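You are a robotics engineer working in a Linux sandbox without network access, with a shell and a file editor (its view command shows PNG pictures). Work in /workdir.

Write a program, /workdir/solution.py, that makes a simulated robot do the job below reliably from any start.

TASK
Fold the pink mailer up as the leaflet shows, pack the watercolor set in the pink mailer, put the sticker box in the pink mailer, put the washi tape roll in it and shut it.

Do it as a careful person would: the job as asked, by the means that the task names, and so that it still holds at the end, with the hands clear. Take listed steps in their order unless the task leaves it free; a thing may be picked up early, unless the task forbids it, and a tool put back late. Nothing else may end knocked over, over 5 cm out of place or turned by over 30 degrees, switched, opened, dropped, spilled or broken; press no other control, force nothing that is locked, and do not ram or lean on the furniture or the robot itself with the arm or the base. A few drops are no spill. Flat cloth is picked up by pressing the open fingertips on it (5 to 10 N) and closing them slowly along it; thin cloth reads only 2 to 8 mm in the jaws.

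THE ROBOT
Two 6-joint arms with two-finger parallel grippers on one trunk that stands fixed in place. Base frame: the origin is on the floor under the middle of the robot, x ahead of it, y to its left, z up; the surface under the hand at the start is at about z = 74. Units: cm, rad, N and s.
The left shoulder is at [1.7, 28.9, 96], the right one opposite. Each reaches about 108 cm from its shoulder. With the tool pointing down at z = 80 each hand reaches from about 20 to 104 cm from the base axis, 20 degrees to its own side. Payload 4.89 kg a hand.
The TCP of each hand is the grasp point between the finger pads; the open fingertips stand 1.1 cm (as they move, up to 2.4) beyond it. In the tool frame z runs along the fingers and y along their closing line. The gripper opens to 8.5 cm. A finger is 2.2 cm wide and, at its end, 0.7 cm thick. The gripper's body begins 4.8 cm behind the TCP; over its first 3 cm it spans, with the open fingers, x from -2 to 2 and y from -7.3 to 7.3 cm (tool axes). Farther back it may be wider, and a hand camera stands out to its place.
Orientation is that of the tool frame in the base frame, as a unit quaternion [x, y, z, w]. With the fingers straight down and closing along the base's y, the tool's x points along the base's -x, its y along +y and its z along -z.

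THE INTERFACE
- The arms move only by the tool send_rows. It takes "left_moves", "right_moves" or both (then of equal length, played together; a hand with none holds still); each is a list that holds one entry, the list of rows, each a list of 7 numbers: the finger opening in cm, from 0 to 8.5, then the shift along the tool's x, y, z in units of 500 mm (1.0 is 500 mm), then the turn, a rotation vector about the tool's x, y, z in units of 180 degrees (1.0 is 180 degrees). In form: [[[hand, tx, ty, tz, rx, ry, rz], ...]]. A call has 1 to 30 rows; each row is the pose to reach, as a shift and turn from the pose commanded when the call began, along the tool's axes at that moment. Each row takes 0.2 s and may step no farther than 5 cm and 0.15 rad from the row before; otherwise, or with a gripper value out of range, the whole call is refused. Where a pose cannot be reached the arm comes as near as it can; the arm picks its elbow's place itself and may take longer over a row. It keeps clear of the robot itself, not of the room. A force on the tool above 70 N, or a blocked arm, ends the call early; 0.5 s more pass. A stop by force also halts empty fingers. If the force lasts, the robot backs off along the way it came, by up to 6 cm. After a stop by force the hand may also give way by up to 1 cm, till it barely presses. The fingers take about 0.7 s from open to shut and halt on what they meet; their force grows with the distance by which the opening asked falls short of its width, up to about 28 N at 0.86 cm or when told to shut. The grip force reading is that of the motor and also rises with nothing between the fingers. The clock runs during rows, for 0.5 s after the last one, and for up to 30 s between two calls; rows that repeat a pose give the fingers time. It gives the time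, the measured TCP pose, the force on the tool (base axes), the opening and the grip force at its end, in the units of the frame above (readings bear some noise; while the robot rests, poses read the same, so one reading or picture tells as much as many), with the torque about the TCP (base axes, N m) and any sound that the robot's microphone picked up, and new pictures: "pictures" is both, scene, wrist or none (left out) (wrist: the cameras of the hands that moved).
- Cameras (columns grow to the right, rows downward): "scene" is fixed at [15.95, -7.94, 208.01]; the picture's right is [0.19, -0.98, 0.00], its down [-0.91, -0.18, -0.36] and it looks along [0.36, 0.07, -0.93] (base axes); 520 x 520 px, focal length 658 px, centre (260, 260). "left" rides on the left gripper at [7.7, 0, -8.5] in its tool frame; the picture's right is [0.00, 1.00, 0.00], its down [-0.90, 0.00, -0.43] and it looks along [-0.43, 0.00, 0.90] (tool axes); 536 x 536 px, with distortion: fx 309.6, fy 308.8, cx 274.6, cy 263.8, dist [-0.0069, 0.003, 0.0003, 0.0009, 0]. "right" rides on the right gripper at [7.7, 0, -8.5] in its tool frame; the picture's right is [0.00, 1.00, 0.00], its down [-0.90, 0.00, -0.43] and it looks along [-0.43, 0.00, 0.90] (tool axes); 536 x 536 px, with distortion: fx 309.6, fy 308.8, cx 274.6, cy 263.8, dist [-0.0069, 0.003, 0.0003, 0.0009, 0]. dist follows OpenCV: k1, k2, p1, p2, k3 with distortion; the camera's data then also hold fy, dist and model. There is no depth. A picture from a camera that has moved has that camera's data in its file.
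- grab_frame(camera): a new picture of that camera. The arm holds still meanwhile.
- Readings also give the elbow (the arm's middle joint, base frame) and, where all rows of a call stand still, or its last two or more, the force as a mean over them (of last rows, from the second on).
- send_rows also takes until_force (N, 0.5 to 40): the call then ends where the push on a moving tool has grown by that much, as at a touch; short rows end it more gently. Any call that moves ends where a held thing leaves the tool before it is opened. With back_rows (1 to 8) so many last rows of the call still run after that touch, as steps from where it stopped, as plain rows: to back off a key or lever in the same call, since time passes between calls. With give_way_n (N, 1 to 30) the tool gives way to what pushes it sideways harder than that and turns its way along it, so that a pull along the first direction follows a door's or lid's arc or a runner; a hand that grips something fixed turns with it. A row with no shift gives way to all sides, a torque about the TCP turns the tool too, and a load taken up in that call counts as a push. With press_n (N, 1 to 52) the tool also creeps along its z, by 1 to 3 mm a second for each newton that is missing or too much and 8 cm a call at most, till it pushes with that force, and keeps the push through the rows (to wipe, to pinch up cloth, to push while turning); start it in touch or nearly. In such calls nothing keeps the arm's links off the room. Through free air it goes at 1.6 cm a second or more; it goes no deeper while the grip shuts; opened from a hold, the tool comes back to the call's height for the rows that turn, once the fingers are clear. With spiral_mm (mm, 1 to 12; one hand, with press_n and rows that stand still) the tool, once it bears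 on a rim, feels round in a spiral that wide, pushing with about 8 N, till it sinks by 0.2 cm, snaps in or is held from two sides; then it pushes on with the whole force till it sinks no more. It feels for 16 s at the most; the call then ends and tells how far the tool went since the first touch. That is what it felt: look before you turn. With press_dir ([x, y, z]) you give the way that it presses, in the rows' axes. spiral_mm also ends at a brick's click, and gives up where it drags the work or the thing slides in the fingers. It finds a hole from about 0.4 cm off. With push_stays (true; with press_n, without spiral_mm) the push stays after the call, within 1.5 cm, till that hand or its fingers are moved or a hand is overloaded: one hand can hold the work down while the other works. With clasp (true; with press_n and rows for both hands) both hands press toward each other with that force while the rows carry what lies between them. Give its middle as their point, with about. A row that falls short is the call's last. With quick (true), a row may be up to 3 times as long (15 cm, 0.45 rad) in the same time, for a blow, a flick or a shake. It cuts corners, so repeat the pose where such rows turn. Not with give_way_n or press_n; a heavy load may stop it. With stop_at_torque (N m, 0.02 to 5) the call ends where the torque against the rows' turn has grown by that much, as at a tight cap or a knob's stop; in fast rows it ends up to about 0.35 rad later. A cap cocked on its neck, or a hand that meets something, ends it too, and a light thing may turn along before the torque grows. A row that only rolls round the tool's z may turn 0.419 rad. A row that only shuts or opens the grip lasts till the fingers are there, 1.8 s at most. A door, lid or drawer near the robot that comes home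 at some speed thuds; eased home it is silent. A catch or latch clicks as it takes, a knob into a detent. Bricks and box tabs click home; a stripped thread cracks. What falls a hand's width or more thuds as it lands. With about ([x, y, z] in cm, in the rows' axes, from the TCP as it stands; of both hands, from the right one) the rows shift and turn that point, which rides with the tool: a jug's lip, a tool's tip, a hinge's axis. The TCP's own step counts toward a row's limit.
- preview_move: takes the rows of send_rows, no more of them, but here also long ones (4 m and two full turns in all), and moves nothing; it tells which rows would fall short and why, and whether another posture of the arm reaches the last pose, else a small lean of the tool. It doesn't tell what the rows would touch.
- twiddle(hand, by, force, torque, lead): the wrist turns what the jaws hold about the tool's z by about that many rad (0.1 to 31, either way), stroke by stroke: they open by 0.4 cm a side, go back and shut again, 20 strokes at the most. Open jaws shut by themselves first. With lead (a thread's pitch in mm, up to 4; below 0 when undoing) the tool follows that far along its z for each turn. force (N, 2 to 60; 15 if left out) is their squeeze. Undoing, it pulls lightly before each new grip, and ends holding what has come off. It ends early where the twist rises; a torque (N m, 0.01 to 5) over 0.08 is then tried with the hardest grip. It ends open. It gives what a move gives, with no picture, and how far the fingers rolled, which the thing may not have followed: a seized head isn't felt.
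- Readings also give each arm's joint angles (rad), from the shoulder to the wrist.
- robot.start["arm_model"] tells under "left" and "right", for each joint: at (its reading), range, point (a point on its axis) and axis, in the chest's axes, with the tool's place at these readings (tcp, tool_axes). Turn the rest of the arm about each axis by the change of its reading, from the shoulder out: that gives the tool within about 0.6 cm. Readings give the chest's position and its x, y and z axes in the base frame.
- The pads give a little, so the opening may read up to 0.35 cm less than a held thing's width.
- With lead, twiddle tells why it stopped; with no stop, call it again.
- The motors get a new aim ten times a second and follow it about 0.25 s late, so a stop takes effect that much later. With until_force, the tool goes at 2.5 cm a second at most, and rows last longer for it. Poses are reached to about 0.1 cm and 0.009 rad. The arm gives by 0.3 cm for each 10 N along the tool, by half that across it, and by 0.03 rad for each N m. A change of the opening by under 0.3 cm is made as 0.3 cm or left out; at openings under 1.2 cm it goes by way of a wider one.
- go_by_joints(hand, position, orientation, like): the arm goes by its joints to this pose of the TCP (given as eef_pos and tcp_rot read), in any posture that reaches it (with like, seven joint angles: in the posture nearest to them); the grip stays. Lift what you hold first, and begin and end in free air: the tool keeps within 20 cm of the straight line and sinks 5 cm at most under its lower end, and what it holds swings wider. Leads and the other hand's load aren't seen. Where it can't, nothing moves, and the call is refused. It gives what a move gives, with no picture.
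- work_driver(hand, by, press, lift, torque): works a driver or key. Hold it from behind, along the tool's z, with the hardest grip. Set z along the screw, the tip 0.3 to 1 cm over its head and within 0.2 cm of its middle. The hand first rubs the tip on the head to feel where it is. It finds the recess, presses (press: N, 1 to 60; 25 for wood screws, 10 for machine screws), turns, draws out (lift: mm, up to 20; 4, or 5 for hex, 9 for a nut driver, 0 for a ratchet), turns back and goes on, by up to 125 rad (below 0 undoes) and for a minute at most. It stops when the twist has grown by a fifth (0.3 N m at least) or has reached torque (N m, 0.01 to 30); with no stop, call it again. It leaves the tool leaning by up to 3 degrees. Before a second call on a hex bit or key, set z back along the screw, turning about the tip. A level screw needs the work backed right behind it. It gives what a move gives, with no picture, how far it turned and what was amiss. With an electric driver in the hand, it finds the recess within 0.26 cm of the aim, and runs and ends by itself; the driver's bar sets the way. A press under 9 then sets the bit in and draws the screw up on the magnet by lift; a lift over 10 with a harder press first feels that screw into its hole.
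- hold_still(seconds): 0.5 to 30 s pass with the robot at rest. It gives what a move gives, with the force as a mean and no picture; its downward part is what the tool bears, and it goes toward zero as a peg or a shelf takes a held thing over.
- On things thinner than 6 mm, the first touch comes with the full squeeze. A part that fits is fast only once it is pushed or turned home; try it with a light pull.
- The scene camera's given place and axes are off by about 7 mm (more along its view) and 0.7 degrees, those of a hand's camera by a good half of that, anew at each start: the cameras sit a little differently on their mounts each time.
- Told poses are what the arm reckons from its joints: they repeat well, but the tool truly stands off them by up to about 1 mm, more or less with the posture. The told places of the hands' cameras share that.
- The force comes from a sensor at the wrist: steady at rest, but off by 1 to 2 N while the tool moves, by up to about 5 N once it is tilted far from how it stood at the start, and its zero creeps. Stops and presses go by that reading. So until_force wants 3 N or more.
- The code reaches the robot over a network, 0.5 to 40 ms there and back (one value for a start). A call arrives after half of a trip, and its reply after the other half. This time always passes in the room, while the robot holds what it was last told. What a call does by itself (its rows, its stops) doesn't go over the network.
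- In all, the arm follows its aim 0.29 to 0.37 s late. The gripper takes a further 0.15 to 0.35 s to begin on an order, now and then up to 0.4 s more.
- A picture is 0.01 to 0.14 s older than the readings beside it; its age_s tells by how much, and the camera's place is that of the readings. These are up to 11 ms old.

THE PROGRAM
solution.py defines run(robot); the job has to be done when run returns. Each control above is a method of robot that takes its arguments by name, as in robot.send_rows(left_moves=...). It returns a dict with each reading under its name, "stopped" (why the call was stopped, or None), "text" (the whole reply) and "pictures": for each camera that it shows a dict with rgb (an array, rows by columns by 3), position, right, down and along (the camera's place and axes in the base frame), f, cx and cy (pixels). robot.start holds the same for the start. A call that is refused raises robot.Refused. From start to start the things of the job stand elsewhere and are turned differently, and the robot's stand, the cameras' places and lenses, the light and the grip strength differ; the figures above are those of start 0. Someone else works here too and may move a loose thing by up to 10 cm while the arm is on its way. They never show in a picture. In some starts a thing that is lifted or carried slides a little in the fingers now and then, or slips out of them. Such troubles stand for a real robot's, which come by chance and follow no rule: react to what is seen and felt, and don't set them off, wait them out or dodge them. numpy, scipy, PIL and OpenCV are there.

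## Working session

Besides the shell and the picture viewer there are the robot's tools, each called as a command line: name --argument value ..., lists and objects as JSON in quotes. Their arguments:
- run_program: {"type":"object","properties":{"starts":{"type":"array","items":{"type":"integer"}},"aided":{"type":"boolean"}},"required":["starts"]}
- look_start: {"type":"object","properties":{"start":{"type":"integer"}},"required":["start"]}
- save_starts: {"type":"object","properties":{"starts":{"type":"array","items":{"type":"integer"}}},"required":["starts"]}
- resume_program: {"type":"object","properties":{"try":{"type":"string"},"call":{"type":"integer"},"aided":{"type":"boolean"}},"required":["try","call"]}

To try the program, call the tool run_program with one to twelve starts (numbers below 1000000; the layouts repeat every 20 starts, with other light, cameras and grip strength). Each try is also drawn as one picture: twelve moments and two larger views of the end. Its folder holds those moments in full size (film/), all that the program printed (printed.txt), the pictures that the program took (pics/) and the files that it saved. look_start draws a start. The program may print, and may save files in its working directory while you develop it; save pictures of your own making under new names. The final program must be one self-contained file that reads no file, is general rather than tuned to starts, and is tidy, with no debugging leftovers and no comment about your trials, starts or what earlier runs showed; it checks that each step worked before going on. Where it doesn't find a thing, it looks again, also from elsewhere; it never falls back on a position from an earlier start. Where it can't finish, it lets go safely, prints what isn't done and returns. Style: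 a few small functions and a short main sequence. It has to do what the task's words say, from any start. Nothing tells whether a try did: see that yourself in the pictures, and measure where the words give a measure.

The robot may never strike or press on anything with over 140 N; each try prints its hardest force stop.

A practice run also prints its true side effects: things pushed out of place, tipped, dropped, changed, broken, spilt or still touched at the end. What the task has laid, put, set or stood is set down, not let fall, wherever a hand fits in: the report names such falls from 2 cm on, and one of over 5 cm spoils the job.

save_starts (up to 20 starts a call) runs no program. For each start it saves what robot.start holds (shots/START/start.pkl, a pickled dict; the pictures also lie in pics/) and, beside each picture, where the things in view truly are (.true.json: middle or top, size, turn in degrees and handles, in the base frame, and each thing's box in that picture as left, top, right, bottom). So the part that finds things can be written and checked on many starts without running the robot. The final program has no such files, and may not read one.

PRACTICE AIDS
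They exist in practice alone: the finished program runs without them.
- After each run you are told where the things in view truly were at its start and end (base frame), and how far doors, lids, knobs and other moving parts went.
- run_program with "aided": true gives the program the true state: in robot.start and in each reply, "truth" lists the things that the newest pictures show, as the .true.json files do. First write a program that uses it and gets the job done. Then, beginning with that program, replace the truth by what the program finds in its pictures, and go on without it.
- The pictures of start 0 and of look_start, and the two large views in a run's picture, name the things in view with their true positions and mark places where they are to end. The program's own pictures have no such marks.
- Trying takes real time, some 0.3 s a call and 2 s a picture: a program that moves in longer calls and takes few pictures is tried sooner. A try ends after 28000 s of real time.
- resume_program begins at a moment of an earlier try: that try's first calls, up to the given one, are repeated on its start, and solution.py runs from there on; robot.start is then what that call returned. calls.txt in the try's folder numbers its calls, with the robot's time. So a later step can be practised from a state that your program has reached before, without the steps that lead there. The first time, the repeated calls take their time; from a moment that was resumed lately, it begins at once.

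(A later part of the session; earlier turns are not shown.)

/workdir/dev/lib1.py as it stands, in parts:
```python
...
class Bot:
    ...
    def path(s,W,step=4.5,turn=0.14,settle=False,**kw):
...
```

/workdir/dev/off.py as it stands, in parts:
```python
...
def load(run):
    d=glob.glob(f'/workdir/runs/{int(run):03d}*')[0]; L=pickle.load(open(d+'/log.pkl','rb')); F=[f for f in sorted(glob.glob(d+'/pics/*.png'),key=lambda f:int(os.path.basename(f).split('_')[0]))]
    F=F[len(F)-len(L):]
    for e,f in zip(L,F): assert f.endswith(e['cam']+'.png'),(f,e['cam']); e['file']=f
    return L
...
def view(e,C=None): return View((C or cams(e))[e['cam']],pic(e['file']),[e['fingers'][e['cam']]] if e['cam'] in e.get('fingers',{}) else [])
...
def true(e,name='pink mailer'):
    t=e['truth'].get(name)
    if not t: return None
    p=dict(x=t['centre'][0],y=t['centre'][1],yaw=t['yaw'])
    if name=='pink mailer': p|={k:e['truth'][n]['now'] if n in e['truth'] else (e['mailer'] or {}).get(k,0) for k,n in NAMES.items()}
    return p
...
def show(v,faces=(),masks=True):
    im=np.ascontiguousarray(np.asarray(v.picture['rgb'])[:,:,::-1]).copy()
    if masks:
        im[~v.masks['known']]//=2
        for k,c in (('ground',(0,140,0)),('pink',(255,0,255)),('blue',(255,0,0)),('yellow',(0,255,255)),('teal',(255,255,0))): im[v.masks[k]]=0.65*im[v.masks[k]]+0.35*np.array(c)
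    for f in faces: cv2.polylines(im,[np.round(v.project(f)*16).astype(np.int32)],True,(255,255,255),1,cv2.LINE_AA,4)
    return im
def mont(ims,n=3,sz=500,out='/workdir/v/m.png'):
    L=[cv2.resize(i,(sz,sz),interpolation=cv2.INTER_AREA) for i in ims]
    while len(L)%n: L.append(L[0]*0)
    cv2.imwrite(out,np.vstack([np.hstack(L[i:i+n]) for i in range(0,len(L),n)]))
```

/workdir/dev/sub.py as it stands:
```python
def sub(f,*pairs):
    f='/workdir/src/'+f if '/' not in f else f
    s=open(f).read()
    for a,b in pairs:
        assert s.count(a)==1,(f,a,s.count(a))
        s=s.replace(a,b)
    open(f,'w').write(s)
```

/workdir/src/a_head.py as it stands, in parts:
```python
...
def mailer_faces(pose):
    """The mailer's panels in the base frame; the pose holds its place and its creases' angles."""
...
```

```bash
cd /workdir; cat src/f_place.py src/g_fold.py src/h_shut.py
```

```text
# ---------------------------------------------------------------- sliding the blank to the table's edge

INSET = 2.5                       # of the base's middle behind the edge, for folding
WORK_AREA = np.pad(mirrored([(26, -4), (26, 13), (21, 13), (21, 32)]), ((0, 0), (0, 1)))
NOTCH, MOUTH = vec(11.7, 12.95, 0), vec(13.5, 13.3, 0)        # between back ear and lid wing


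def plan_stroke(pose, goal, edge):
    """The blank's poses along one stroke toward its goal, and whether it is taken back to front."""
    swing = wrap(goal["yaw"] - pose["yaw"])
    start, end = placed(MIDDLE, pose), placed(MIDDLE, goal)
    reverse = abs(swing) > 100
    if reverse:
        swing, end[0] = swing - 90 * np.sign(swing), edge + 16
    middles = np.linspace([*start[:2], pose["yaw"]], [*end[:2], pose["yaw"] + swing], 13)
    return [shifted(dict(x=x, y=y, yaw=yaw), *-MIDDLE) for x, y, yaw in middles], reverse


def swept_area(job, goal):
    """The part of the table that sliding and folding need."""
    first = plan_stroke(job.mailer, goal, job.edge)[0]
    poses = first + plan_stroke(first[-1], goal, job.edge)[0]
    faces = [face for pose in poses for face in mailer_faces(pose)]
    return grown(mapped(faces + [placed(WORK_AREA, goal)]), 1.5 / CELL)


def in_the_way(job, area):
    return [good for good in GOODS if (mapped(good.faces(job.goods[good])) & area).any()]


def choose_goal(job):
    """The place at the table's edge that is least in the way of other things."""
    def cost(goal):
        area = swept_area(job, goal)
        blocked = area & ~job.bare & (MAP[..., 0] > job.edge + 1)
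        return blocked.sum() * CELL ** 2 + 10 * len(in_the_way(job, area)) + abs(goal["y"])

    return min((dict(x=job.edge + INSET, y=y, yaw=FACING) for y in range(-6, 7, 2)), key=cost)


def stroke(job, path, reverse):
    """Stand a finger in each notch of the blank and lead it along a path."""
    def finger(hand, pose, place, height=0.0):
        frame = pose | dict(yaw=pose["yaw"] + 180 * reverse)
        place = place * (1, -1 if reverse else 1, 1) + height * Z
        back, excess = hand.excess(frame, place)
        axes = leaning(back, min(excess / 0.43, 25), -Y)
        return frame, place + standoff(axes, Z), axes

    def both(*stations, **options):
        move({hand: [finger(hand, *station) for station in stations] for hand in job.hands.values()}, **options)

    both((path[0], MOUTH, 14), settle=True)
    views = [job.view(hand) for hand in job.hands.values()]
    pose, agreeing = fit(views, "pink", mailer_faces, path[0])
    job.mailer = pose
    if agreeing > 30 and np.linalg.norm(offset(pose, path[0])) < 0.7:
        both((pose, MOUTH, 0.5))
        both(*[(pose, MOUTH, 0.2)] * 4, press_n=4)
        both((pose, NOTCH), press_n=4, step=1)
        both(*[(pose, NOTCH) for pose in path[1:]], press_n=4, step=2.5)
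        both((path[-1], MOUTH), (path[-1], MOUTH, 14))
        job.mailer = path[-1]
    job.rest()


def slide_to_edge(job):
    """Clear the way and slide the blank till its front wall hangs over the table's edge."""
    goal = choose_goal(job)
    for _ in range(3 * TRIES):
        see_mailer(job)
        across, along, _ = offset(job.mailer, goal)
        if abs(across) < 1.5 and abs(along) < 0.4 and abs(wrap(job.mailer["yaw"] - FACING)) < 1.5:
            return
        area = swept_area(job, goal)
        blocking = in_the_way(job, area)
        for good in blocking:
            persist(job, park, good, area)
        if not blocking:
            stroke(job, *plan_stroke(job.mailer, goal, job.edge))
    raise Trouble("the blank does not come to the table's edge")

# ---------------------------------------------------------------- folding the tray

def hold_down(hand, place=vec(2.5, -0.4, 0), axes=leaning(X, 22, X)):
    """Pin the base to the table with the shut fingers."""
    hand.go((place + 12 * Z - 3 * axes[:, 2], axes), place + 0.6 * Z + standoff(axes, Z))
    hand.press(30)


def let_up(hand):
    hand.go(hand.by(2 * Z), hand.by(13 * Z), settle=True)


def raise_back(job, hand, helper):
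    """Tip the blank over the table's edge, get under the lid and bend the back wall over."""
    def behind(angle, radius, x=4.5):
        axes = hooking(np.interp(angle, (12, 50), (8, 30)))
        normal = vec(0, sin(angle), -cos(angle))
        return vec(x, 5.65 + radius * cos(angle), 0.1 + radius * sin(angle)) + standoff(axes, normal), axes

    move({helper: [vec(3, -10, 8), vec(3, -10, 0.8)],
          hand: [(vec(15, 25.5, 10), hooking(8)), vec(12, 25.3, 2.6)]})
    helper.go(vec(3, -10, -1.2), step=0.4)
    hand.go(vec(4.5, 24.4, 2.6), step=1.5)
    helper.go(vec(3, -10, 1), step=0.6)
    hold_down(helper, vec(2, -0.4, 0), leaning(-Y, 40, -Y))
    hand.go(*[behind(angle, 18.8) for angle in np.linspace(12, 85, 16)], behind(85, 12, 5.5), behind(83, 5.2), step=2)
    hand.go(*[behind(angle, 5.2) for angle in np.linspace(90, 162, 9)], step=1.2)
    job.robot.hold_still(seconds=10)
    hand.go(*[behind(angle, 4.8, 5) for angle in np.linspace(130, 70, 5)], vec(20, 13, 7), vec(24, 0, 14))
    helper.go(helper.by(vec(0, -2, 5)), vec(12, -4, 14), settle=True)


def hooking(toward):
    """Tool axes with the fingers lying low, as they reach behind the back wall."""
    return leaning(heading(toward), 65, heading(toward - 90))


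def raise_front(job, hand, helper):
    """Hook the overhanging front wall from below and bend it over."""
    axes = leaning(-Y, 35, X)

    def before(angle, radius, beyond=0.0):
        edge = vec(5, -5.65 - radius * cos(angle), 0.1 + radius * sin(angle))
        return edge + 0.75 * np.cross(axes[:, 2], X) + beyond * axes[:, 2]

    under = before(0, 6.45, 2.2)
    hold_down(helper, vec(4, 2.3, 0), leaning(X, 22, -Y))
    hand.go((vec(6, -8, 10), axes), under + vec(0, -1.8, 4), under + vec(0, -1.6, -0.7), under - Z)
    hand.go(under + 1.5 * Z, *[before(angle, 6.45, 2.2) for angle in (25, 35, 45, 55)], before(70, 4.5),
            before(80, 4.8), *[before(angle, 5) for angle in np.linspace(90, 151, 7)], step=1.1)
    job.robot.hold_still(seconds=10)
    hand.go(*[before(angle, 5) for angle in np.linspace(130, 70, 4)], vec(6, -10, 10))
    let_up(helper)


def turn_ears(job, hand, helper):
    """Sweep the front ear and the back ear of one side inward."""
    hold_down(helper)
    for end in (-1, 1):
        flip = vec(1, end, 1)
        axes = leaning(heading(-30) * flip, 50, heading(-90 - 30 * end))

        def outside(angle, radius):
            place = vec(8.5 + radius * cos(angle), 5.75 - radius * sin(angle), 1.3)
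            return place * flip + standoff(axes, vec(sin(angle), cos(angle), 0) * flip)

        if end < 0:
            hand.go(vec(8, -7, 11), (vec(10, -10, 9), axes), vec(14, -10, 2), vec(12.5, -8.6, 2))
        else:
            hand.go(vec(17, 3, 7), (vec(17.5, 10, 3), axes), vec(15, 10, 2), vec(12.5, 8.6, 2))
        hand.go(*[outside(angle, 3.6) for angle in np.linspace(0, 90, 7)],
                *[outside(angle, 3.7) for angle in np.linspace(100, 163, 6)], step=1.1)
        job.robot.hold_still(seconds=4)
        hand.go(*[outside(angle, 3.8) for angle in np.linspace(150, 80, 4)], vec(12, 2 * end, 8))
    let_up(helper)


def push_back_wall(hand):
    hand.go(vec(17, 3, 9), (vec(17, 11, 4), hooking(30)), vec(5, 10, 3.5))
    hand.go(vec(5, 5.65, 3.5) + standoff(hooking(30), Y), (), (), step=0.6)
    return vec(5, 10, 3.5), vec(17, 11, 4), (vec(17, 6, 10), leaning(X, 20, -Y))


def push_front_wall(hand):
    hand.go((vec(11, -9.5, 10), DOWN), vec(5, -9.5, 3))
    hand.go(vec(5, -6.7, 3), (), (), step=0.6)
    return vec(5, -9.5, 3), vec(11, -9.5, 10)


def roll_over(hand):
    """Lift the side panel by its overhanging end, bend it over the ears and take the wall between the jaws."""
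    axes = leaning(X, 45, -Y)
    along, face = vec(sin(45), 0, cos(45)), vec(-cos(45), 0, sin(45))

    def at(angle, y, radius=13.4):
        return vec(8.83 + radius * cos(angle), y, radius * sin(angle))

    def hooked(angle, y):
        return at(angle, y) - 2.4 * along - 0.9 * face

    def astride(inner, z, opening=5.5):
        return vec(inner + opening / 2, 0, z), DOWN, opening

    under = hooked(0, -5) - 0.8 * Z
    hand.go((vec(15, 1, 10), leaning(X, 20, -Y)), (under + vec(2.4, 0, 8.8), axes), under + 2.4 * X, under)
    hand.go(hooked(15, -5), hooked(20, -3), hooked(30, -1), hooked(45, 0),
            *[at(angle, 0, 11.2) - 0.7 * face for angle in (55, 65, 75, 88)], step=1.2)
    hand.go(astride(9.6, 11.2, 0), *[astride(9.8, 11.2, opening) for opening in (2, 4, 5.5)], astride(8.5, 11.1),
            astride(6.5, 10.1), astride(5.2, 8.6), astride(4.7, 7.1), step=1)
    hand.go(astride(4.7, 3.2), step=0.7)
    hand.go(astride(4.3, 3.2, 5), astride(5.1, 3.2, 4), astride(6.1, 3.2, 3), astride(7.1, 3.2, 2),
            astride(7.65, 3.2, 1.4), step=0.5)
    hand.go((vec(8.4, 2.3, 2), leaning(-Y, 30, -Y)), step=1)


def knead(hand, helper):
    """Bear on the wall with the palm, pinch and ease off; gives whether both tabs have clicked home."""
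    for opening in (0.5, 1.5):
        if hand.clicks + helper.clicks < 2:
            hand.press(25, opening)
    return hand.clicks + helper.clicks >= 2


def lock_side(job, hand, helper):
    """Roll one side wall over its ears and work its tabs into their slots."""
    hold_down(helper)
    for push in (push_back_wall, push_front_wall):
        hand.go(*push(hand))
    hand.clicks = helper.clicks = 0
    roll_over(hand)
    hand.press(25)
    locked = knead(hand, helper)
    let_up(helper)
    for push in (push_back_wall, push_front_wall) * 2:
        if not locked:
            way_out = push(helper)
            locked = knead(hand, helper)
            helper.go(*way_out)
    hand.grip(3)
    hand.go((vec(8.5, -2, 14), DOWN), settle=True)
    if not locked:
        job.robot.hold_still(seconds=25)


def fold(job, action, side, angles, slack=20):
    """Make a fold with one hand while the other helps, until its creases keep their angles."""
    for _ in range(TRIES):
        try:
            action(job, job.hands[side], job.hands[-side])
        except Trouble as trouble:
            print("trouble:", trouble)
            back_off(job)
        job.rest()
        job.mailer = job.mailer | angles
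        see_mailer(job, *angles)
        if all(job.mailer[crease] > angle - slack for crease, angle in angles.items()):
            return
    raise Trouble("a fold does not stay")


def draw_in(job):
    """Take the tray by its wall and slide it back from the table's edge."""
    hand = job.hands[RIGHT]
    goal = dict(x=max(job.edge + 8, 54), y=job.mailer["y"], yaw=FACING)
    hand.go((vec(8.5, 0, 12), 3), vec(8.5, 0, 4.5))
    hand.grip(0.5)
    hand.go(goal, step=2)
    hand.grip(3)
    hand.go(vec(8.5, 0, 14))
    job.mailer = job.mailer | goal
    job.rest()
    see_mailer(job, "lid")
    if job.mailer["x"] < goal["x"] - 2:
        raise Trouble("the tray did not follow the hand")


def fold_tray(job):
    persist(job, survey)
    persist(job, slide_to_edge)
    fold(job, raise_back, RIGHT, {"back": 82, "lid": -14})
    fold(job, raise_front, RIGHT, {"front": 88})
    for side in (RIGHT, LEFT):
        fold(job, turn_ears, side, {("front ear", side): 90, ("back ear", side): 90, "back": 78, "front": 82}, 30)
    for side in (LEFT, RIGHT):
        job.mailer = job.mailer | {"back": 89, "front": 89, ("top", side): 90, ("inner", side): 90}
        job.mailer = job.mailer | {(ear, s): 90 for ear in ("front ear", "back ear") for s in HAND}
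        fold(job, lock_side, side, {("outer", side): 90}, 10)
        job.mailer = job.mailer | {("outer", side): 90}
    persist(job, draw_in)

# ---------------------------------------------------------------- shutting the lid

HINGE = vec(0, 5.75, 6.6)         # of the lid
UPRIGHT = 80                      # the lid's slope while it is held


def slope(angle):
    """A direction that rises from the mailer's back (0) over upright (90) to its front (180)."""
    return vec(0, cos(angle), sin(angle))


def on_lid(distance):
    return HINGE + distance * slope(UPRIGHT) + 2.5 * X


def clamp_lid(hand, depth=10.3, opening=0):
    """Take the standing flap between the jaws from above."""
    hand.go((vec(14, 4, 26), pointing(-slope(UPRIGHT), X), 7), on_lid(20), on_lid(11.1))
    hand.go((on_lid(depth), opening), (), (), (), step=0.3)


def steady(hand):
    """Hold the tray down by the top of its side wall."""
    hand.go((vec(12, -1, 12), leaning(X, 25, X)), vec(9.45, -1, 7.2))
    hand.press(15)


def turn_wing(job, hand, helper):
    """Sweep one wing of the lid inward while the other hand holds the lid."""
    up, inward = slope(UPRIGHT), slope(UPRIGHT + 90)
    axes = pointing(-(sin(50) * X + cos(50) * up + 0.17 * inward), inward)

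    def behind(angle, radius=3.8):
        place = HINGE + 6.2 * up + 7.69 * X + radius * (cos(angle) * X + sin(angle) * inward)
        return place + standoff(axes, sin(angle) * X - cos(angle) * inward)

    clamp_lid(helper)
    hand.go((behind(0) + 7 * X + 7 * up, axes), behind(0) + 7 * X - 2.5 * inward, behind(0) - 2.5 * inward)
    hand.go(*[behind(angle) for angle in (*np.linspace(0, 90, 7), *np.linspace(100, 155, 5))], step=1.2)
    job.robot.hold_still(seconds=4)
    hand.go(*[behind(angle, 4.2) for angle in np.linspace(140, 70, 4)], behind(70) + 6 * X + 2 * up)
    helper.grip(4)
    helper.go(on_lid(20), vec(20, 6, 26))


def bend_flap(job, hand, helper):
    """Hold the flap loosely at its crease and turn it over toward the front."""
    def gripping(lid, flap, distance=1.6):
        return HINGE + 11 * slope(lid) + distance * slope(lid + flap) + 2.5 * X, pointing(-slope(lid + flap), X)

    steady(helper)
    clamp_lid(hand, 12.6, 0.7)
    hand.go(*[gripping(*angles) for angles in (*np.linspace((UPRIGHT, 0), (55, 70), 6),
                                               *np.linspace((55, 70), (45, 128), 5))])
    job.robot.hold_still(seconds=8)
    hand.go(*[gripping(*angles) for angles in np.linspace((45, 128), (65, 70), 4)])
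    hand.grip(3)
    hand.go(gripping(65, 70, 9), vec(18, 2, 26))
    let_up(helper)


def tuck_in(job, hand, helper):
    """Lead the lid down with one finger while the other tucks the flap behind the front wall."""
    def astride(lid, radius, tool):
        return HINGE + radius * slope(lid) + 2.15 * slope(tool - 90) + 2 * X, pointing(-slope(tool), X), 4.3

    arc = [(55, 12.3, 88), (66, 12.3, 87), (77, 12.3, 87), (88, 12.3, 86), (99, 12.3, 86), (110, 12.3, 85),
           (120, 12.3, 88), (130, 12.3, 92), (140, 12.2, 96), (150, 11.4, 105), (158, 10.7, 113),
           (166, 10.2, 120), (171, 10.2, 120), (176, 10.2, 120)]
    steady(helper)
    hand.go(astride(90, 21, 100), astride(65, 18, 95), astride(*arc[0]))
    hand.go(*[astride(*station) for station in arc], step=1.5)
    hand.go((vec(2, -3.5, 7.3), pointing(-Z, X), 5), step=0.6)
    hand.go(vec(2, -3.5, 13))
    hand.grip(0)
    hand.go(vec(2, -3.8, 7.5), step=1)
    hand.press(15)
    hand.press(15)
    for each in (hand, helper):
        let_up(each)


def shut(job):
    for side in (RIGHT, LEFT):
        fold(job, turn_wing, side, {("wing", side): 88, "lid": -12})
    fold(job, bend_flap, RIGHT, {"flap": 63, "lid": -19})
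    fold(job, tuck_in, RIGHT, {"lid": 90, "flap": 90}, 10)


def run(robot):
    job = Job(robot)
    steps = [("the mailer is not folded up", fold_tray)]
    steps += [(f"the {good.name} is not packed", lambda job, good=good: persist(job, pack, good)) for good in GOODS]
    steps += [("the mailer is not shut", shut)]
    try:
        while steps:
            steps[0][1](job)
            steps.pop(0)
    except (Trouble, robot.Refused) as trouble:
        print(f"Gave up ({trouble}):", "; ".join(undone for undone, _ in steps))
        back_off(job)
```

```bash
cd /workdir; cat dev/build.py dev/ov.py dev/off.py dev/sub.py; nproc; ls runs | tail -5
```

```text
#!/usr/bin/env python3
"""build.py [final | dev [extra.py] | resume RUN CALL 'code']"""
import sys,glob,pickle,base64,zlib
s=''.join(open(f).read() for f in sorted(glob.glob('/workdir/src/?_*.py'))); a=sys.argv[1:]
if a[0]!='final': s+=open('/workdir/dev/ov.py').read()
if a[0]=='dev' and len(a)>1: s+=a[1]+'\n'
if a[0]=='resume':
    st=pickle.load(open(glob.glob(f'/workdir/runs/{a[1]}*/states.pkl')[0],'rb'))[int(a[2])]
    s+='BLOB=%r\ndef MAIN(robot):\n    N[0]=%d; job=resumed(robot,BLOB)\n'%(base64.b64encode(zlib.compress(pickle.dumps(st))),int(a[2])+1)+''.join('    '+l+'\n' for l in a[3].split('\n'))
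open('/workdir/solution.py','w').write(s); compile(s,'solution.py','exec'); print(len(s.split('\n')),'lines')

# ---- dev overlay
import pickle,base64,zlib,time as _time,sys as _sys
np.set_printoptions(precision=1,suppress=True,linewidth=200)
REAL={}; T={}; LOG=[]; STATES={}; N=[0]; NOW=[0.0]; J=[None]; VERBOSE=False
class Spy:
    def __init__(s,r): s._r=r; s.start=r.start; s.Refused=r.Refused; s._note(r.start)
    def _note(s,o):
        NOW[0]=o.get('time',NOW[0])
        for t in o.get('truth') or []: T[t['name'].replace('pink mailer ','')]=t
        if o.get('heard'): print('   heard',o['heard'],'call',N[0],where())
        if o.get('stopped') and 'as much as' not in o['stopped']: print('   stop',o['stopped'][:110],'call',N[0],where())
        if 'out of reach' in o.get('text',''): print('   short',[l[:170] for l in o['text'].split('\n') if 'out of reach' in l],where())
        return o
    def __getattr__(s,k):
        def f(**a):
            N[0]+=1; t0=_time.time(); o=s._note(getattr(s._r,k)(**a)); REAL[k]=REAL.get(k,0)+_time.time()-t0
            if k=='grab_frame':
                p=o['pictures'][a['camera']]; LOG.append(dict(call=N[0],cam=a['camera'],where=where(),truth={t['name'].replace('pink mailer ',''):t for t in o.get('truth') or []},
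                    mailer=J[0] and J[0].mailer,fingers=J[0] and {h.name:h.fingers() for h in J[0].hands.values()},frames=J[0] and {h.name:h.frame for h in J[0].hands.values()},cams=J[0] and {n:(c.wood,c.error) for n,c in J[0].cameras.items()}))
            return o
        return f
def where():
    f=_sys._getframe(); L=[]
    while f:
        if f.f_code.co_name not in('where','f','_note','send','move','go','view','look','persist','<lambda>','run','_run','w','press','grip','both','<listcomp>') and 'Hand' in f.f_globals: L.append(f.f_code.co_name)
        f=f.f_back
    return '<'.join(L[:2])
NAMES={'back':'back wall','front':'front wall','lid':'lid','flap':'tuck flap'}
for _s,_n in HAND.items(): NAMES.update({('back ear',_s):_n+' back ear',('front ear',_s):_n+' front ear',('outer',_s):_n+' outer wall',('top',_s):_n+' wall top',('inner',_s):_n+' inner wall',('wing',_s):_n+' lid wing'})
def short(n): return ''.join(w[0] for w in n.split()) if n!='lid' else n
def err(p,name,per=360):
    t=T.get(name)
    if not t or not p: return '?'
    return '(%.2f %.2f %.1f)'%(p['x']-t['centre'][0],p['y']-t['centre'][1],wrap(p['yaw']-t['yaw'],per))
def angles(job,cre=None):
    return ' '.join('%s=%.0f/%.0f'%(short(n),job.mailer.get(k,0),T[n]['now']) for k,n in NAMES.items() if n in T and ((cre and k in cre) or abs(job.mailer.get(k,0)-T[n]['now'])>6))
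def dump():
    pickle.dump(LOG,open('log.pkl','wb')); pickle.dump(STATES,open('states.pkl','wb'))
def checkpoint(job):
    STATES[N[0]]=dict(mailer=job.mailer,goods={g.name:p for g,p in job.goods.items()},edge=job.edge,bare=job.bare.copy(),cams={n:(c.wood,c.error) for n,c in job.cameras.items()})
def after(name,fn):
    g=globals(); old=g[name]
    def w(*a,**k):
        r=old(*a,**k); fn(r,*a); return r
    w.__name__=name; g[name]=w
def _mm(v,job,*cre):
    checkpoint(job); m=job.mailer
    print('%3d t%3.0f %s: [%.1f %.1f %.0f]%s mm%.0f %s'%(N[0],NOW[0],LOG[-1]['where'].split('<')[-1],m['x'],m['y'],m['yaw'],err(m,'pink mailer'),mismatch(v,m),angles(job,cre)))
after('see_mailer',_mm)
def _sv(r,job):
    checkpoint(job); print('%3d survey edge %.2f'%(N[0],job.edge),err(job.mailer,'pink mailer'),*[err(p,g.name,1 if g.round else 180) for g,p in job.goods.items()])
after('survey',_sv)
after('choose_goal',lambda r,job:print('    goal y',r['y'],[g.name[:5] for g in in_the_way(job,swept_area(job,r))]))
def _cl(r,job,hand):
    t=T.get(hand.load.name); g=hand.load
    if t and (VERBOSE or np.hypot(hand.frame['x']-t['centre'][0],hand.frame['y']-t['centre'][1])>0.2 or t['tilt']>3): print('    load',g.name[:5],err(hand.frame,g.name,1 if g.round else 180),'dz %.2f tilt %s w %.2f f %.0f'%(hand.frame['z']+TABLE+g.size[2]/2-t['centre'][2],t['tilt'],hand.reply[hand.name+'_grip_width'],hand.reply[hand.name+'_grasp_force']))
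after('check_load',_cl)
def _pk(r,job,g):
    checkpoint(job); t=T.get(g.name); m=T.get('pink mailer')
    if t and m: print('    packed',g.name[:5],offset(dict(x=t['centre'][0],y=t['centre'][1],z=t['centre'][2]-TABLE,yaw=0),dict(x=m['centre'][0],y=m['centre'][1],yaw=m['yaw'])),'yaw %.0f'%wrap(t['yaw']-m['yaw'],180),'seen',offset(job.goods[g],job.mailer)[:2])
after('pack',_pk)
_Job=Job.__init__
def _init(s,r): _Job(s,r); J[0]=s
Job.__init__=_init
def resumed(robot,blob):
    st=pickle.loads(zlib.decompress(base64.b64decode(blob))); job=Job.__new__(Job); J[0]=job
    job.robot=robot; job.mailer=st['mailer']; job.edge=st['edge']; job.bare=st['bare']; job.goods={g:st['goods'][g.name] for g in GOODS}
    robot.start=dict(robot.start); robot.start.setdefault('arm_model',{n:{'point':[[6,-42*s,0]]} for s,n in HAND.items()})
    o=robot._r.hold_still(seconds=0.5); robot.start.update({k:v for k,v in o.items() if k.startswith(('left','right'))})
    job.hands={s:Hand(robot,s) for s in HAND}; job.cameras={}
    for h in job.hands.values(): h.opening=0; h.frame=job.mailer
    for n,(w,e) in st['cams'].items(): c=job.cameras[n]=Camera.__new__(Camera); c.wood,c.error=w,e
    return job
_run=run
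def run(robot):
    t0=_time.time()
    try: MAIN(Spy(robot))
    finally: dump(); print('end t%.0f calls %d real %.0f'%(NOW[0],N[0],_time.time()-t0),{k:round(v) for k,v in REAL.items()})
MAIN=_run
"""offline helpers: load(run) -> list of log entries with .view"""
import glob,json,pickle,time,sys,os
exec(compile(''.join(open(f).read() for f in sorted(glob.glob('/workdir/src/?_*.py'))),'prog','exec'))
np.set_printoptions(precision=2,suppress=True,linewidth=200)
def pic(f):
    p=json.load(open(f[:-4]+'.json')); p={k:np.array(v) if isinstance(v,list) else v for k,v in p.items()}; p['rgb']=cv2.imread(f)[:,:,::-1]; return p
def load(run):
    d=glob.glob(f'/workdir/runs/{int(run):03d}*')[0]; L=pickle.load(open(d+'/log.pkl','rb')); F=[f for f in sorted(glob.glob(d+'/pics/*.png'),key=lambda f:int(os.path.basename(f).split('_')[0]))]
    F=F[len(F)-len(L):]
    for e,f in zip(L,F): assert f.endswith(e['cam']+'.png'),(f,e['cam']); e['file']=f
    return L
def cams(e):
    C={}
    for n,(w,er) in e['cams'].items(): c=C[n]=Camera.__new__(Camera); c.wood,c.error=w,er
    return C
def view(e,C=None): return View((C or cams(e))[e['cam']],pic(e['file']),[e['fingers'][e['cam']]] if e['cam'] in e.get('fingers',{}) else [])
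NAMES={'back':'back wall','front':'front wall','lid':'lid','flap':'tuck flap'}
for _s,_n in HAND.items(): NAMES.update({('back ear',_s):_n+' back ear',('front ear',_s):_n+' front ear',('outer',_s):_n+' outer wall',('top',_s):_n+' wall top',('inner',_s):_n+' inner wall',('wing',_s):_n+' lid wing'})
def true(e,name='pink mailer'):
    t=e['truth'].get(name)
    if not t: return None
    p=dict(x=t['centre'][0],y=t['centre'][1],yaw=t['yaw'])
    if name=='pink mailer': p|={k:e['truth'][n]['now'] if n in e['truth'] else (e['mailer'] or {}).get(k,0) for k,n in NAMES.items()}
    return p
def d(p,q,per=360): return '(%.2f %.2f %.1f)'%(p['x']-q['x'],p['y']-q['y'],wrap(p['yaw']-q['yaw'],per)) if p and q else '?'
def show(v,faces=(),masks=True):
    im=np.ascontiguousarray(np.asarray(v.picture['rgb'])[:,:,::-1]).copy()
    if masks:
        im[~v.masks['known']]//=2
        for k,c in (('ground',(0,140,0)),('pink',(255,0,255)),('blue',(255,0,0)),('yellow',(0,255,255)),('teal',(255,255,0))): im[v.masks[k]]=0.65*im[v.masks[k]]+0.35*np.array(c)
    for f in faces: cv2.polylines(im,[np.round(v.project(f)*16).astype(np.int32)],True,(255,255,255),1,cv2.LINE_AA,4)
    return im
def mont(ims,n=3,sz=500,out='/workdir/v/m.png'):
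    L=[cv2.resize(i,(sz,sz),interpolation=cv2.INTER_AREA) for i in ims]
    while len(L)%n: L.append(L[0]*0)
    cv2.imwrite(out,np.vstack([np.hstack(L[i:i+n]) for i in range(0,len(L),n)]))
def sub(f,*pairs):
    f='/workdir/src/'+f if '/' not in f else f
    s=open(f).read()
    for a,b in pairs:
        assert s.count(a)==1,(f,a,s.count(a))
        s=s.replace(a,b)
    open(f,'w').write(s)
2
034_start4
035_start4
036_start4
037_start28
037_start4
```

```bash
cd /workdir; cat runs/037_start28/printed.txt; cat runs/037_start4/printed.txt; ls runs/037_start28 runs/037_start28/pics; sed -n 150,310p runs/037_start28/calls.txt | cut -c1-150 | head -30
```

```text
 16 survey edge 54.79 (0.13 0.03 0.1) (0.20 0.07 -0.2) (0.00 0.16 -0.1) (0.08 0.04 0.0)
    goal y 2 []
 19 t 36 slide_to_edge: [74.5 0.3 -109](0.14 0.10 0.1) mm1 
 31 t 56 slide_to_edge: [57.3 2.0 -90](-0.01 0.09 -0.2) mm0 
 46 t104 fold: [56.7 2.0 -91](0.03 0.11 -0.3) mm1 bw=81/82 lid=-13/-15 lbe=0/-9
 57 t143 fold: [56.9 2.0 -91](0.11 0.07 0.4) mm7 fw=89/87 lbe=0/-9 lfe=0/-12 rfe=0/-12
 72 t190 fold: [56.9 2.0 -91](0.03 0.10 0.4) mm5 bw=76/77 fw=82/79 lbe=0/-9 lfe=0/-12 rbe=101/91 rfe=114/95
 87 t237 fold: [57.0 2.0 -91](0.00 0.10 0.4) mm0 bw=75/76 fw=83/80 lbe=100/92 lfe=110/94 rbe=101/91 rfe=114/95
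   stop stopped in row 6 (left hand): the held thing left the tool; the commanded pose is now the measured one call 102 lock_side<fold
   heard click, click call 105 knead<lock_side
112 t299 fold: [57.7 2.2 -94](0.33 0.22 -0.7) mm0 low=91/90
   heard click, click call 139 knead<lock_side
146 t384 fold: [58.4 2.4 -92](-0.14 0.04 -0.6) mm2 row=89/90
155 t400 draw_in: [63.3 2.6 -89](0.52 0.07 -0.6) mm4 lid=-10/-15
    load water (0.29 -0.16 -1.0) dz -0.42 tilt 0 w 7.20 f 18
    load water (0.78 0.13 0.1) dz -0.68 tilt 0 w 7.20 f 18
183 t441 pack: [63.3 2.6 -89](0.53 0.10 -0.6) mm4 lid=-10/-15
    packed water [0.1 2.1 1.1] yaw 0 seen [0.  1.6]
    load stick (0.17 0.24 -0.2) dz -0.18 tilt 0 w 5.95 f 10
    load stick (0.24 0.00 0.4) dz -0.25 tilt 0 w 5.95 f 10
213 t490 pack: [63.3 2.6 -89](0.54 0.05 -0.6) mm4 lid=-10/-15
    packed stick [ 4.5 -2.9  1.1] yaw -2 seen [ 4.6 -3.3]
    load washi (-0.10 0.04 -0.1) dz 0.28 tilt 0 w 4.24 f 17
    load washi (-0.06 0.11 0.4) dz 0.25 tilt 0 w 4.24 f 18
238 t526 pack: [63.4 2.6 -89](0.56 0.07 -0.7) mm7 lid=-10/-15
    packed washi [-2.2 -2.3  2. ] yaw 79 seen [-2.3 -2.9]
250 t559 fold: [63.7 2.6 -88](0.59 0.03 0.9) mm3 lid=-8/-12 rlw=95/91
262 t593 fold: [64.1 2.6 -88](0.51 0.01 -0.3) mm3 lid=-8/-12 llw=89/88
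276 t636 fold: [64.1 2.5 -89](0.63 0.04 -0.1) mm3 lid=-16/-20 tf=53/59
292 t674 fold: [63.6 2.5 -90](0.04 0.02 -0.6) mm11 lid=90/82 tf=90/97
end t674 calls 292 real 5619 {'send_rows': 4962, 'grab_frame': 51, 'hold_still': 590}
 16 survey edge 39.74 (-0.00 0.01 -0.1) (-0.07 0.02 0.2) (0.06 0.14 -0.6) (0.06 -0.02 0.0)
    goal y -2 ['washi']
 19 t 36 slide_to_edge: [57.1 -1.9 -63](0.06 -0.08 0.0) mm0 
    load washi (-0.32 -0.03 -0.3) dz 0.14 tilt 0 w 4.32 f 20
 40 t 64 slide_to_edge: [57.0 -1.8 -63](0.03 -0.04 0.0) mm0 
 52 t 84 slide_to_edge: [42.3 -1.9 -90](0.01 -0.08 -0.2) mm0 
 67 t130 fold: [41.7 -1.8 -91](-0.04 0.00 0.0) mm1 bw=81/82 lid=-13/-15 lbe=0/-9
 78 t167 fold: [41.7 -1.9 -91](-0.06 -0.06 0.4) mm5 fw=90/87 lbe=0/-9 lfe=0/-13 rfe=0/-13
 93 t212 fold: [41.8 -1.8 -91](-0.03 -0.04 0.4) mm5 bw=76/76 fw=83/80 lbe=0/-9 lfe=0/-13 rbe=101/92 rfe=111/93
108 t257 fold: [41.8 -1.9 -91](-0.02 0.02 0.4) mm0 bw=74/75 fw=83/80 lbe=98/91 lfe=107/92 rbe=101/92 rfe=111/93
   stop stopped in row 4 (left hand): the held thing left the tool; the commanded pose is now the measured one call 122 roll_over<lock_side
   heard click, click call 126 knead<lock_side
133 t319 fold: [42.5 -1.8 -94](0.29 0.19 -1.0) mm2 low=92/90
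   heard click, click call 150 knead<lock_side
157 t380 fold: [43.0 -1.9 -90](0.25 -0.06 0.4) mm0 row=89/90
166 t396 draw_in: [54.4 -1.9 -90](0.56 -0.11 -0.4) mm1 lid=-11/-16
    load water (0.25 0.02 -0.8) dz -0.18 tilt 1 w 7.21 f 20
    load water (0.25 0.02 0.2) dz -0.29 tilt 0 w 7.21 f 20
192 t434 pack: [54.4 -1.9 -90](0.57 -0.10 -0.5) mm5 lid=-11/-16
    packed water [0.1 2.6 1.1] yaw 0 seen [0. 2.]
    load stick (-0.00 0.07 -0.3) dz -0.21 tilt 0 w 5.97 f 9
    load stick (-0.04 0.06 0.9) dz -0.26 tilt 0 w 5.97 f 10
223 t479 pack: [54.4 -1.9 -90](0.57 -0.12 -0.3) mm6 lid=-11/-16
    packed stick [ 4.5 -2.5  1.1] yaw -2 seen [ 4.5 -3. ]
    load washi (-0.38 0.06 0.2) dz 0.19 tilt 0 w 4.35 f 21
    load washi (-0.51 0.14 -0.2) dz 0.33 tilt 0 w 4.35 f 21
248 t516 pack: [54.4 -1.9 -90](0.55 -0.11 -0.3) mm7 lid=-11/-16
    packed washi [-2.1 -1.9  1.9] yaw -80 seen [-2.3 -2.6]
260 t549 fold: [54.6 -1.9 -89](0.60 -0.13 0.5) mm3 lid=-8/-13 rlw=96/90
272 t583 fold: [54.9 -2.0 -89](0.56 -0.02 1.0) mm3 lid=-8/-13 llw=90/90
286 t626 fold: [54.9 -2.1 -89](0.54 -0.09 0.6) mm3 lid=-16/-21 tf=54/60
   stop stopped in row 4 (right hand): the held thing left the tool; the commanded pose is now the measured one call 291 tuck_in<fold
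303 t666 fold: [54.4 -2.1 -90](0.04 -0.07 0.0) mm11 lid=90/92 tf=90/88
end t666 calls 303 real 5468 {'send_rows': 4797, 'grab_frame': 60, 'hold_still': 594}
runs/037_start28:
calls.txt
film
film.png
log.pkl
pics
printed.txt
solution.py
states.pkl

runs/037_start28/pics:
000_left.json
000_left.png
000_right.json
000_right.png
000_scene.json
000_scene.png
003_left.json
003_left.png
006_left.json
006_left.png
009_left.json
009_left.png
013_right.json
013_right.png
015_right.json
015_right.png
018_right.json
018_right.png
020_scene.json
020_scene.png
022_right.json
022_right.png
027_left.json
027_left.png
028_right.json
028_right.png
038_right.json
038_right.png
059_right.json
059_right.png
074_right.json
074_right.png
093_right.json
093_right.png
112_right.json
112_right.png
141_right.json
141_right.png
180_right.json
180_right.png
190_right.json
190_right.png
194_left.json
194_left.png
196_left.json
196_left.png
198_left.json
198_left.png
204_left.json
204_left.png
209_left.json
209_left.png
219_right.json
219_right.png
224_right.json
224_right.png
226_right.json
226_right.png
232_right.json
232_right.png
236_right.json
236_right.png
251_right.json
251_right.png
256_right.json
256_right.png
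258_right.json
258_right.png
264_right.json
264_right.png
268_right.json
268_right.png
278_right.json
278_right.png
291_right.json
291_right.png
304_right.json
304_right.png
319_right.json
319_right.png
336_right.json
336_right.png
150 390.7 s send_rows
151 392.0 s send_rows
152 394.3 s send_rows
153 396.8 s send_rows
154 396.8 s grab_frame
155 399.7 s send_rows
156 401.2 s send_rows
157 403.5 s send_rows
158 403.5 s grab_frame
159 405.2 s send_rows
160 405.3 s grab_frame
161 406.8 s send_rows
162 406.8 s grab_frame
163 407.8 s send_rows
164 409.3 s send_rows
165 410.6 s send_rows
166 411.6 s send_rows
167 412.9 s send_rows
168 412.9 s grab_frame
169 415.7 s send_rows
170 419.0 s send_rows
171 420.2 s send_rows
172 420.3 s grab_frame
173 424.3 s send_rows
174 425.4 s send_rows
175 426.6 s send_rows
176 429.1 s send_rows
177 430.4 s send_rows
178 432.1 s send_rows
179 434.0 s send_rows
```

```bash
cd /workdir/dev; python3 - <<'E'
from sub import sub
sub('/workdir/dev/off.py',("d=glob.glob(f'/workdir/runs/{int(run):03d}*')[0]","d=glob.glob(f'/workdir/runs/{run:03d}*' if isinstance(run,int) else f'/workdir/runs/{run}')[0]"))
exec(open('off.py').read())
L=load('037_start28')
for i,e in enumerate(L): print(i,e['call'],e['cam'],e['where'],os.path.basename(e['file']))
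ims=[]
for i in (17,21,22,32):
    e=L[i]; v=view(e); t=true(e)
    ims.append(show(v,mailer_faces(t),masks=False))
mont(ims,2,750)
E
```

```text
0 3 left survey<fold_tray 003_left.png
1 5 left survey<fold_tray 006_left.png
2 7 left survey<fold_tray 009_left.png
3 10 right survey<fold_tray 013_right.png
4 12 right survey<fold_tray 015_right.png
5 14 right survey<fold_tray 018_right.png
6 16 scene survey<fold_tray 020_scene.png
7 18 right see_mailer<slide_to_edge 022_right.png
8 21 left stroke<slide_to_edge 027_left.png
9 22 right stroke<slide_to_edge 028_right.png
10 30 right see_mailer<slide_to_edge 038_right.png
11 45 right see_mailer<fold 059_right.png
12 56 right see_mailer<fold 074_right.png
13 71 right see_mailer<fold 093_right.png
14 86 right see_mailer<fold 112_right.png
15 111 right see_mailer<fold 141_right.png
16 145 right see_mailer<fold 180_right.png
17 154 right see_mailer<draw_in 190_right.png
18 158 left pick<put_in 194_left.png
19 160 left pick<put_in 196_left.png
20 162 left pick<put_in 198_left.png
21 168 left check_load<pick 204_left.png
22 172 left check_load<put_in 209_left.png
23 182 right see_mailer<pack 219_right.png
24 186 right pick<put_in 224_right.png
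25 188 right pick<put_in 226_right.png
26 194 right check_load<pick 232_right.png
27 198 right check_load<put_in 236_right.png
28 212 right see_mailer<pack 251_right.png
29 216 right pick<put_in 256_right.png
30 218 right pick<put_in 258_right.png
31 224 right check_load<pick 264_right.png
32 228 right check_load<put_in 268_right.png
33 237 right see_mailer<pack 278_right.png
34 249 right see_mailer<fold 291_right.png
35 261 right see_mailer<fold 304_right.png
36 275 right see_mailer<fold 319_right.png
37 291 right see_mailer<fold 336_right.png
```

View /workdir/v/m.png

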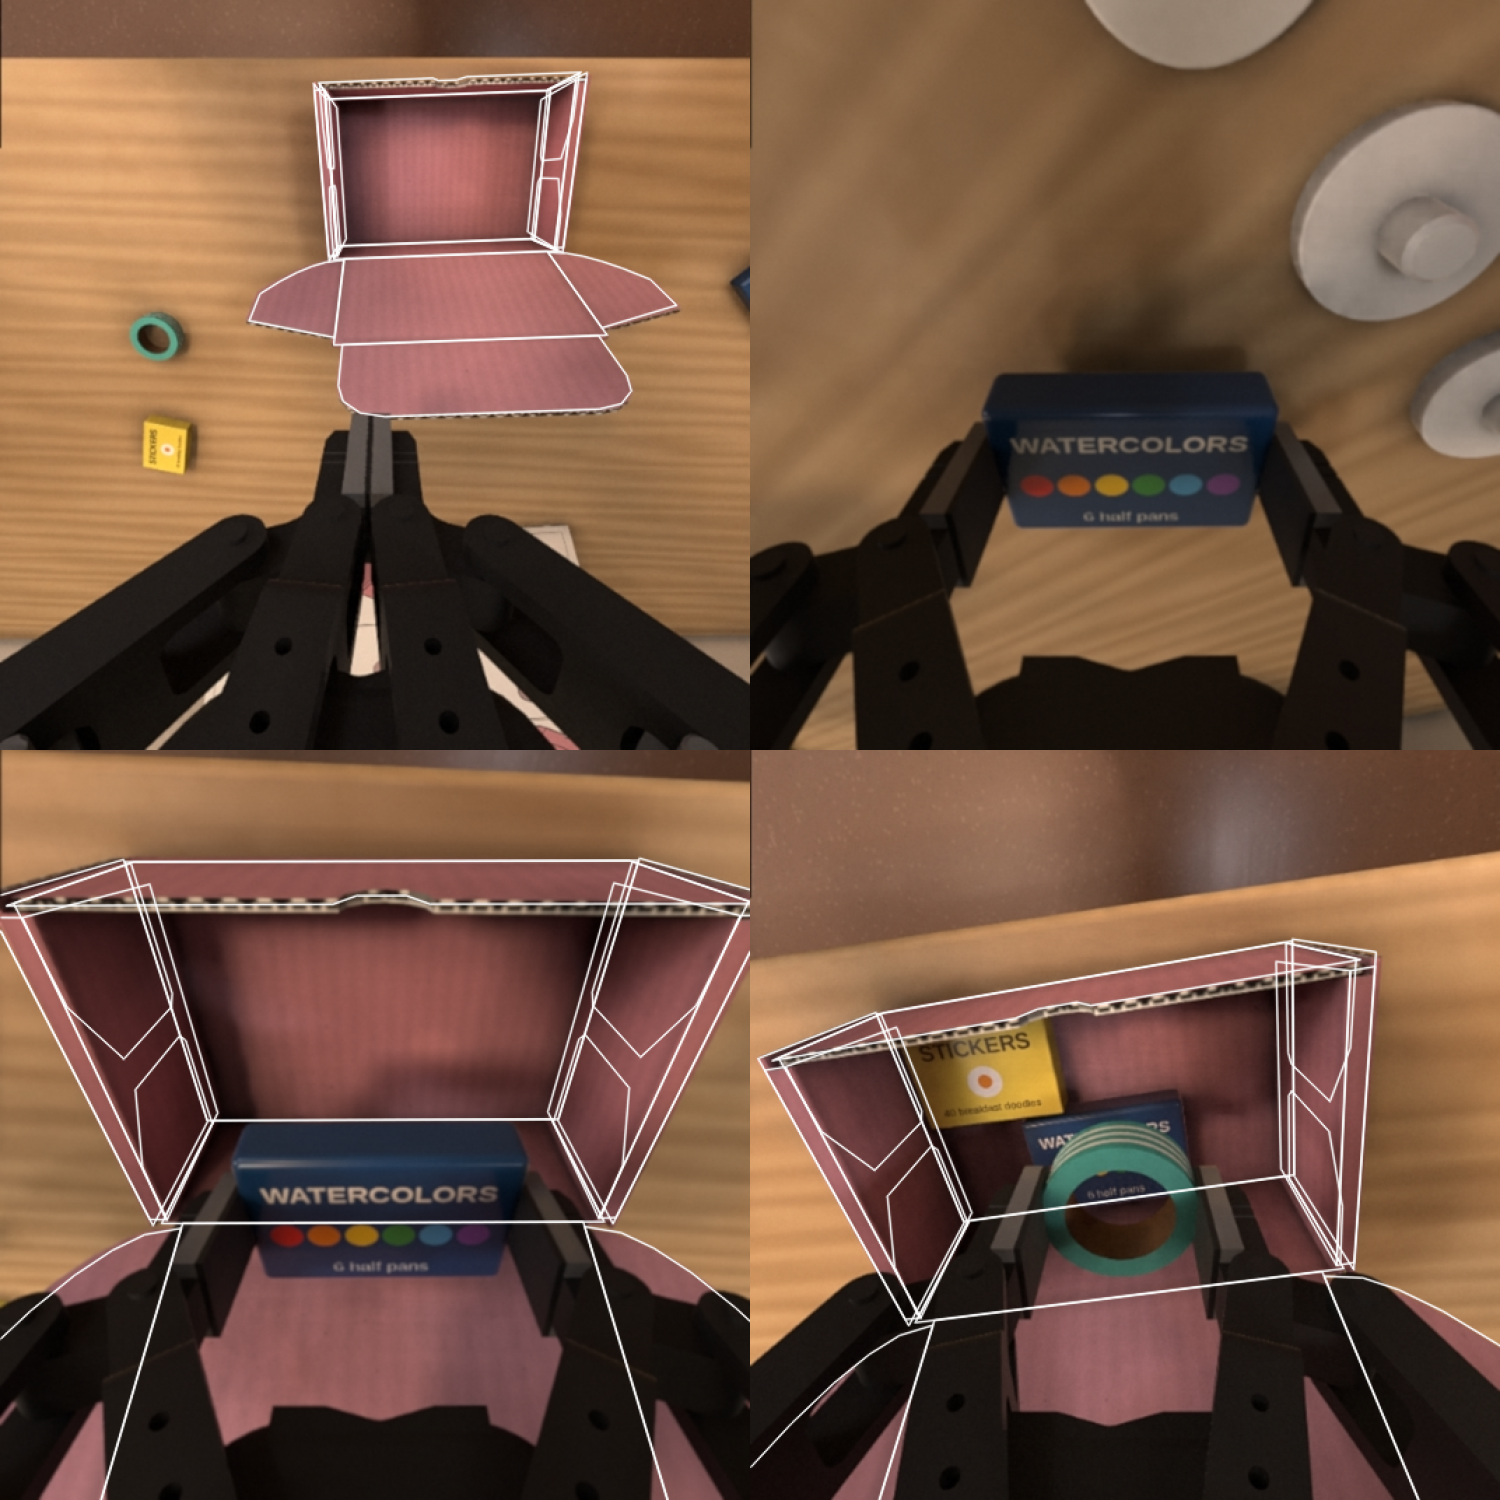

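```bash
cd /workdir/dev; python3 - <<'E'
exec(open('off.py').read())
L=load('037_start28')
for i in (33,37):
  for n,t in L[i]['truth'].items():
    if 'wall' in n or 'ear' in n or 'wing' in n: continue
    print(n,json.dumps(t)[:700])
  print()
E
ls /workdir/shots/0 /workdir/shots/0/pics; cat /workdir/shots/0/pics/*scene*.true.json | head -c 2500
```

```text
pink mailer {"name": "pink mailer", "centre": [62.8, 2.5, 74.1], "size": [17.6, 11.3, 0.3], "yaw": -88.0, "tilt": 0, "foot_top_z": [74.0, 74.3]}
watercolor set {"name": "watercolor set", "centre": [64.9, 2.5, 75.1], "size": [7.2, 5.0, 1.7], "yaw": 92.0, "tilt": 0, "foot_top_z": [74.3, 76.0]}
inside {"name": "pink mailer inside", "top": [63.2, 2.5, 74.3], "size": [13.2, 8.6], "yaw": -88.0}
sticker box {"name": "sticker box", "centre": [60.1, -2.1, 75.1], "size": [6.0, 4.4, 1.6], "yaw": 90.0, "tilt": 0, "foot_top_z": [74.3, 75.9]}
washi tape roll {"name": "washi tape roll", "centre": [60.4, 4.6, 76.0], "size": [4.2, 4.2, 1.6], "yaw": 171.0, "tilt": 25, "foot_top_z": [74.2, 77.7]}
tuck flap {"name": "pink mailer tuck flap", "centre": [71.8, 2.8, 94.1], "handles": [[72.3, 2.8, 96.1]], "moves": "turns", "axis": [0.03, -1.0, 0.0], "pivot": [71.2, 2.7, 91.2], "now": 1.0, "shut_open": [90.0, 0.0]}
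lid {"name": "pink mailer lid", "centre": [69.8, 2.7, 86.0], "moves": "turns", "axis": [0.03, -1.0, 0.0], "pivot": [68.4, 2.7, 80.6], "now": -15.3, "shut_open": [90.0, 0.0]}

pink mailer {"name": "pink mailer", "centre": [63.6, 2.5, 74.1], "size": [17.6, 11.3, 0.3], "yaw": -89.0, "tilt": 0, "foot_top_z": [74.0, 74.3]}
watercolor set {"name": "watercolor set", "centre": [65.5, 2.4, 75.1], "size": [7.2, 5.0, 1.7], "yaw": 91.0, "tilt": 0, "foot_top_z": [74.3, 76.0]}
inside {"name": "pink mailer inside", "top": [64.0, 2.5, 74.3], "size": [13.2, 8.6], "yaw": -89.0}
sticker box {"name": "sticker box", "centre": [60.6, -2.1, 75.1], "size": [6.0, 4.4, 1.6], "yaw": 89.0, "tilt": 0, "foot_top_z": [74.3, 75.9]}
washi tape roll {"name": "washi tape roll", "centre": [61.0, 4.6, 75.9], "size": [4.2, 4.2, 1.6], "yaw": 171.0, "tilt": 25, "foot_top_z": [74.2, 77.7]}
lid {"name": "pink mailer lid", "centre": [63.7, 2.5, 81.4], "moves": "turns", "axis": [0.01, -1.0, 0.0], "pivot": [69.1, 2.5, 80.6], "now": 81.6, "shut_open": [90.0, 0.0]}

/workdir/shots/0:
pics
start.pkl

/workdir/shots/0/pics:
000_left.json
000_left.png
000_left.true.json
000_right.json
000_right.png
000_right.true.json
000_scene.json
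000_scene.png
000_scene.true.json
{"time_s": 0.0, "things": [{"name": "pink mailer", "centre": [56.3, -13.3, 74.1], "size": [17.6, 11.3, 0.3], "yaw": -38.0, "tilt": 0, "foot_top_z": [74.0, 74.3], "box": [273, 280, 370, 372]}, {"name": "watercolor set", "centre": [58.4, 28.4, 74.8], "size": [7.2, 5.0, 1.7], "yaw": -145.0, "tilt": 0, "foot_top_z": [74.0, 75.7], "box": [117, 260, 150, 298]}, {"name": "pink mailer inside", "top": [56.5, -13.0, 74.3], "size": [13.2, 8.6], "yaw": -38.0}, {"name": "sticker box", "centre": [55.5, -38.6, 74.8], "size": [6.0, 4.4, 1.6], "yaw": -89.0, "tilt": 0, "foot_top_z": [74.0, 75.6], "box": [425, 337, 445, 362]}, {"name": "washi tape roll", "centre": [81.9, -33.1, 74.8], "size": [4.2, 4.2, 1.6], "yaw": 149.0, "tilt": 0, "foot_top_z": [74.0, 75.6], "box": [416, 221, 438, 242]}, {"name": "pink mailer right front ear", "centre": [59.6, -27.0, 74.1], "handles": [[61.3, -27.9, 74.1]], "moves": "turns", "axis": [-0.62, -0.79, 0.0], "pivot": [57.4, -25.6, 74.1], "now": -0.0, "shut_open": [90.0, 0.0], "box": [370, 306, 402, 340]}, {"name": "pink mailer left lid wing", "centre": [59.2, 6.8, 74.1], "handles": [[58.0, 9.2, 74.1]], "moves": "turns", "axis": [0.62, 0.79, 0.0], "pivot": [61.0, 5.2, 74.1], "now": 0.0, "shut_open": [90.0, 0.0], "box": [212, 273, 256, 310]}, {"name": "pink mailer tuck flap", "centre": [72.3, 7.2, 74.1], "handles": [[73.6, 8.8, 74.1]], "moves": "turns", "axis": [0.79, -0.62, 0.0], "pivot": [70.5, 4.9, 74.1], "now": -0.0, "shut_open": [90.0, 0.0], "box": [213, 217, 275, 268]}, {"name": "pink mailer front wall", "centre": [50.8, -20.3, 74.1], "moves": "turns", "axis": [-0.79, 0.62, 0.0], "pivot": [52.8, -17.8, 74.1], "now": 0.0, "shut_open": [90.0, 0.0], "box": [310, 319, 390, 394]}, {"name": "pink mailer lid", "centre": [67.2,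 0.6, 74.1], "moves": "turns", "axis": [0.79, -0.62, 0.0], "pivot": [63.8, -3.7, 74.1], "now": -0.0, "shut_open": [90.0, 0.0], "box": [224, 228, 309, 306]}, {"name": "pink mailer left back ear", "centre": [53.0, 0.4, 74.1], "handles": [[51.2, 1.2, 74.1]], "moves": "turns", "axis": [0.62, 0.79, 0.0], "pivot": [55.1, -1.0, 74.1], "now": 0.0, "shut_open": [90.0, 0.0], "box": [241, 309, 273, 344]}, {"name": "pink mailer right outer wall", "centre": [65.8, -20.8, 74.1], "moves": "turns", "axis": [-0.62, -0.79, 0.0], "pivot": [63.2, -18.8, 74.1], "now": -0.0, "shut_open": [90.0, 0.0], "box": [334, 261, 392, 318]}, {"name": "pink mailer back wall", "centre": [61.8, -6.3, 74.1], "moves": "turns", "axis": [0.79, -0.62, 0.0], "pivot":
```

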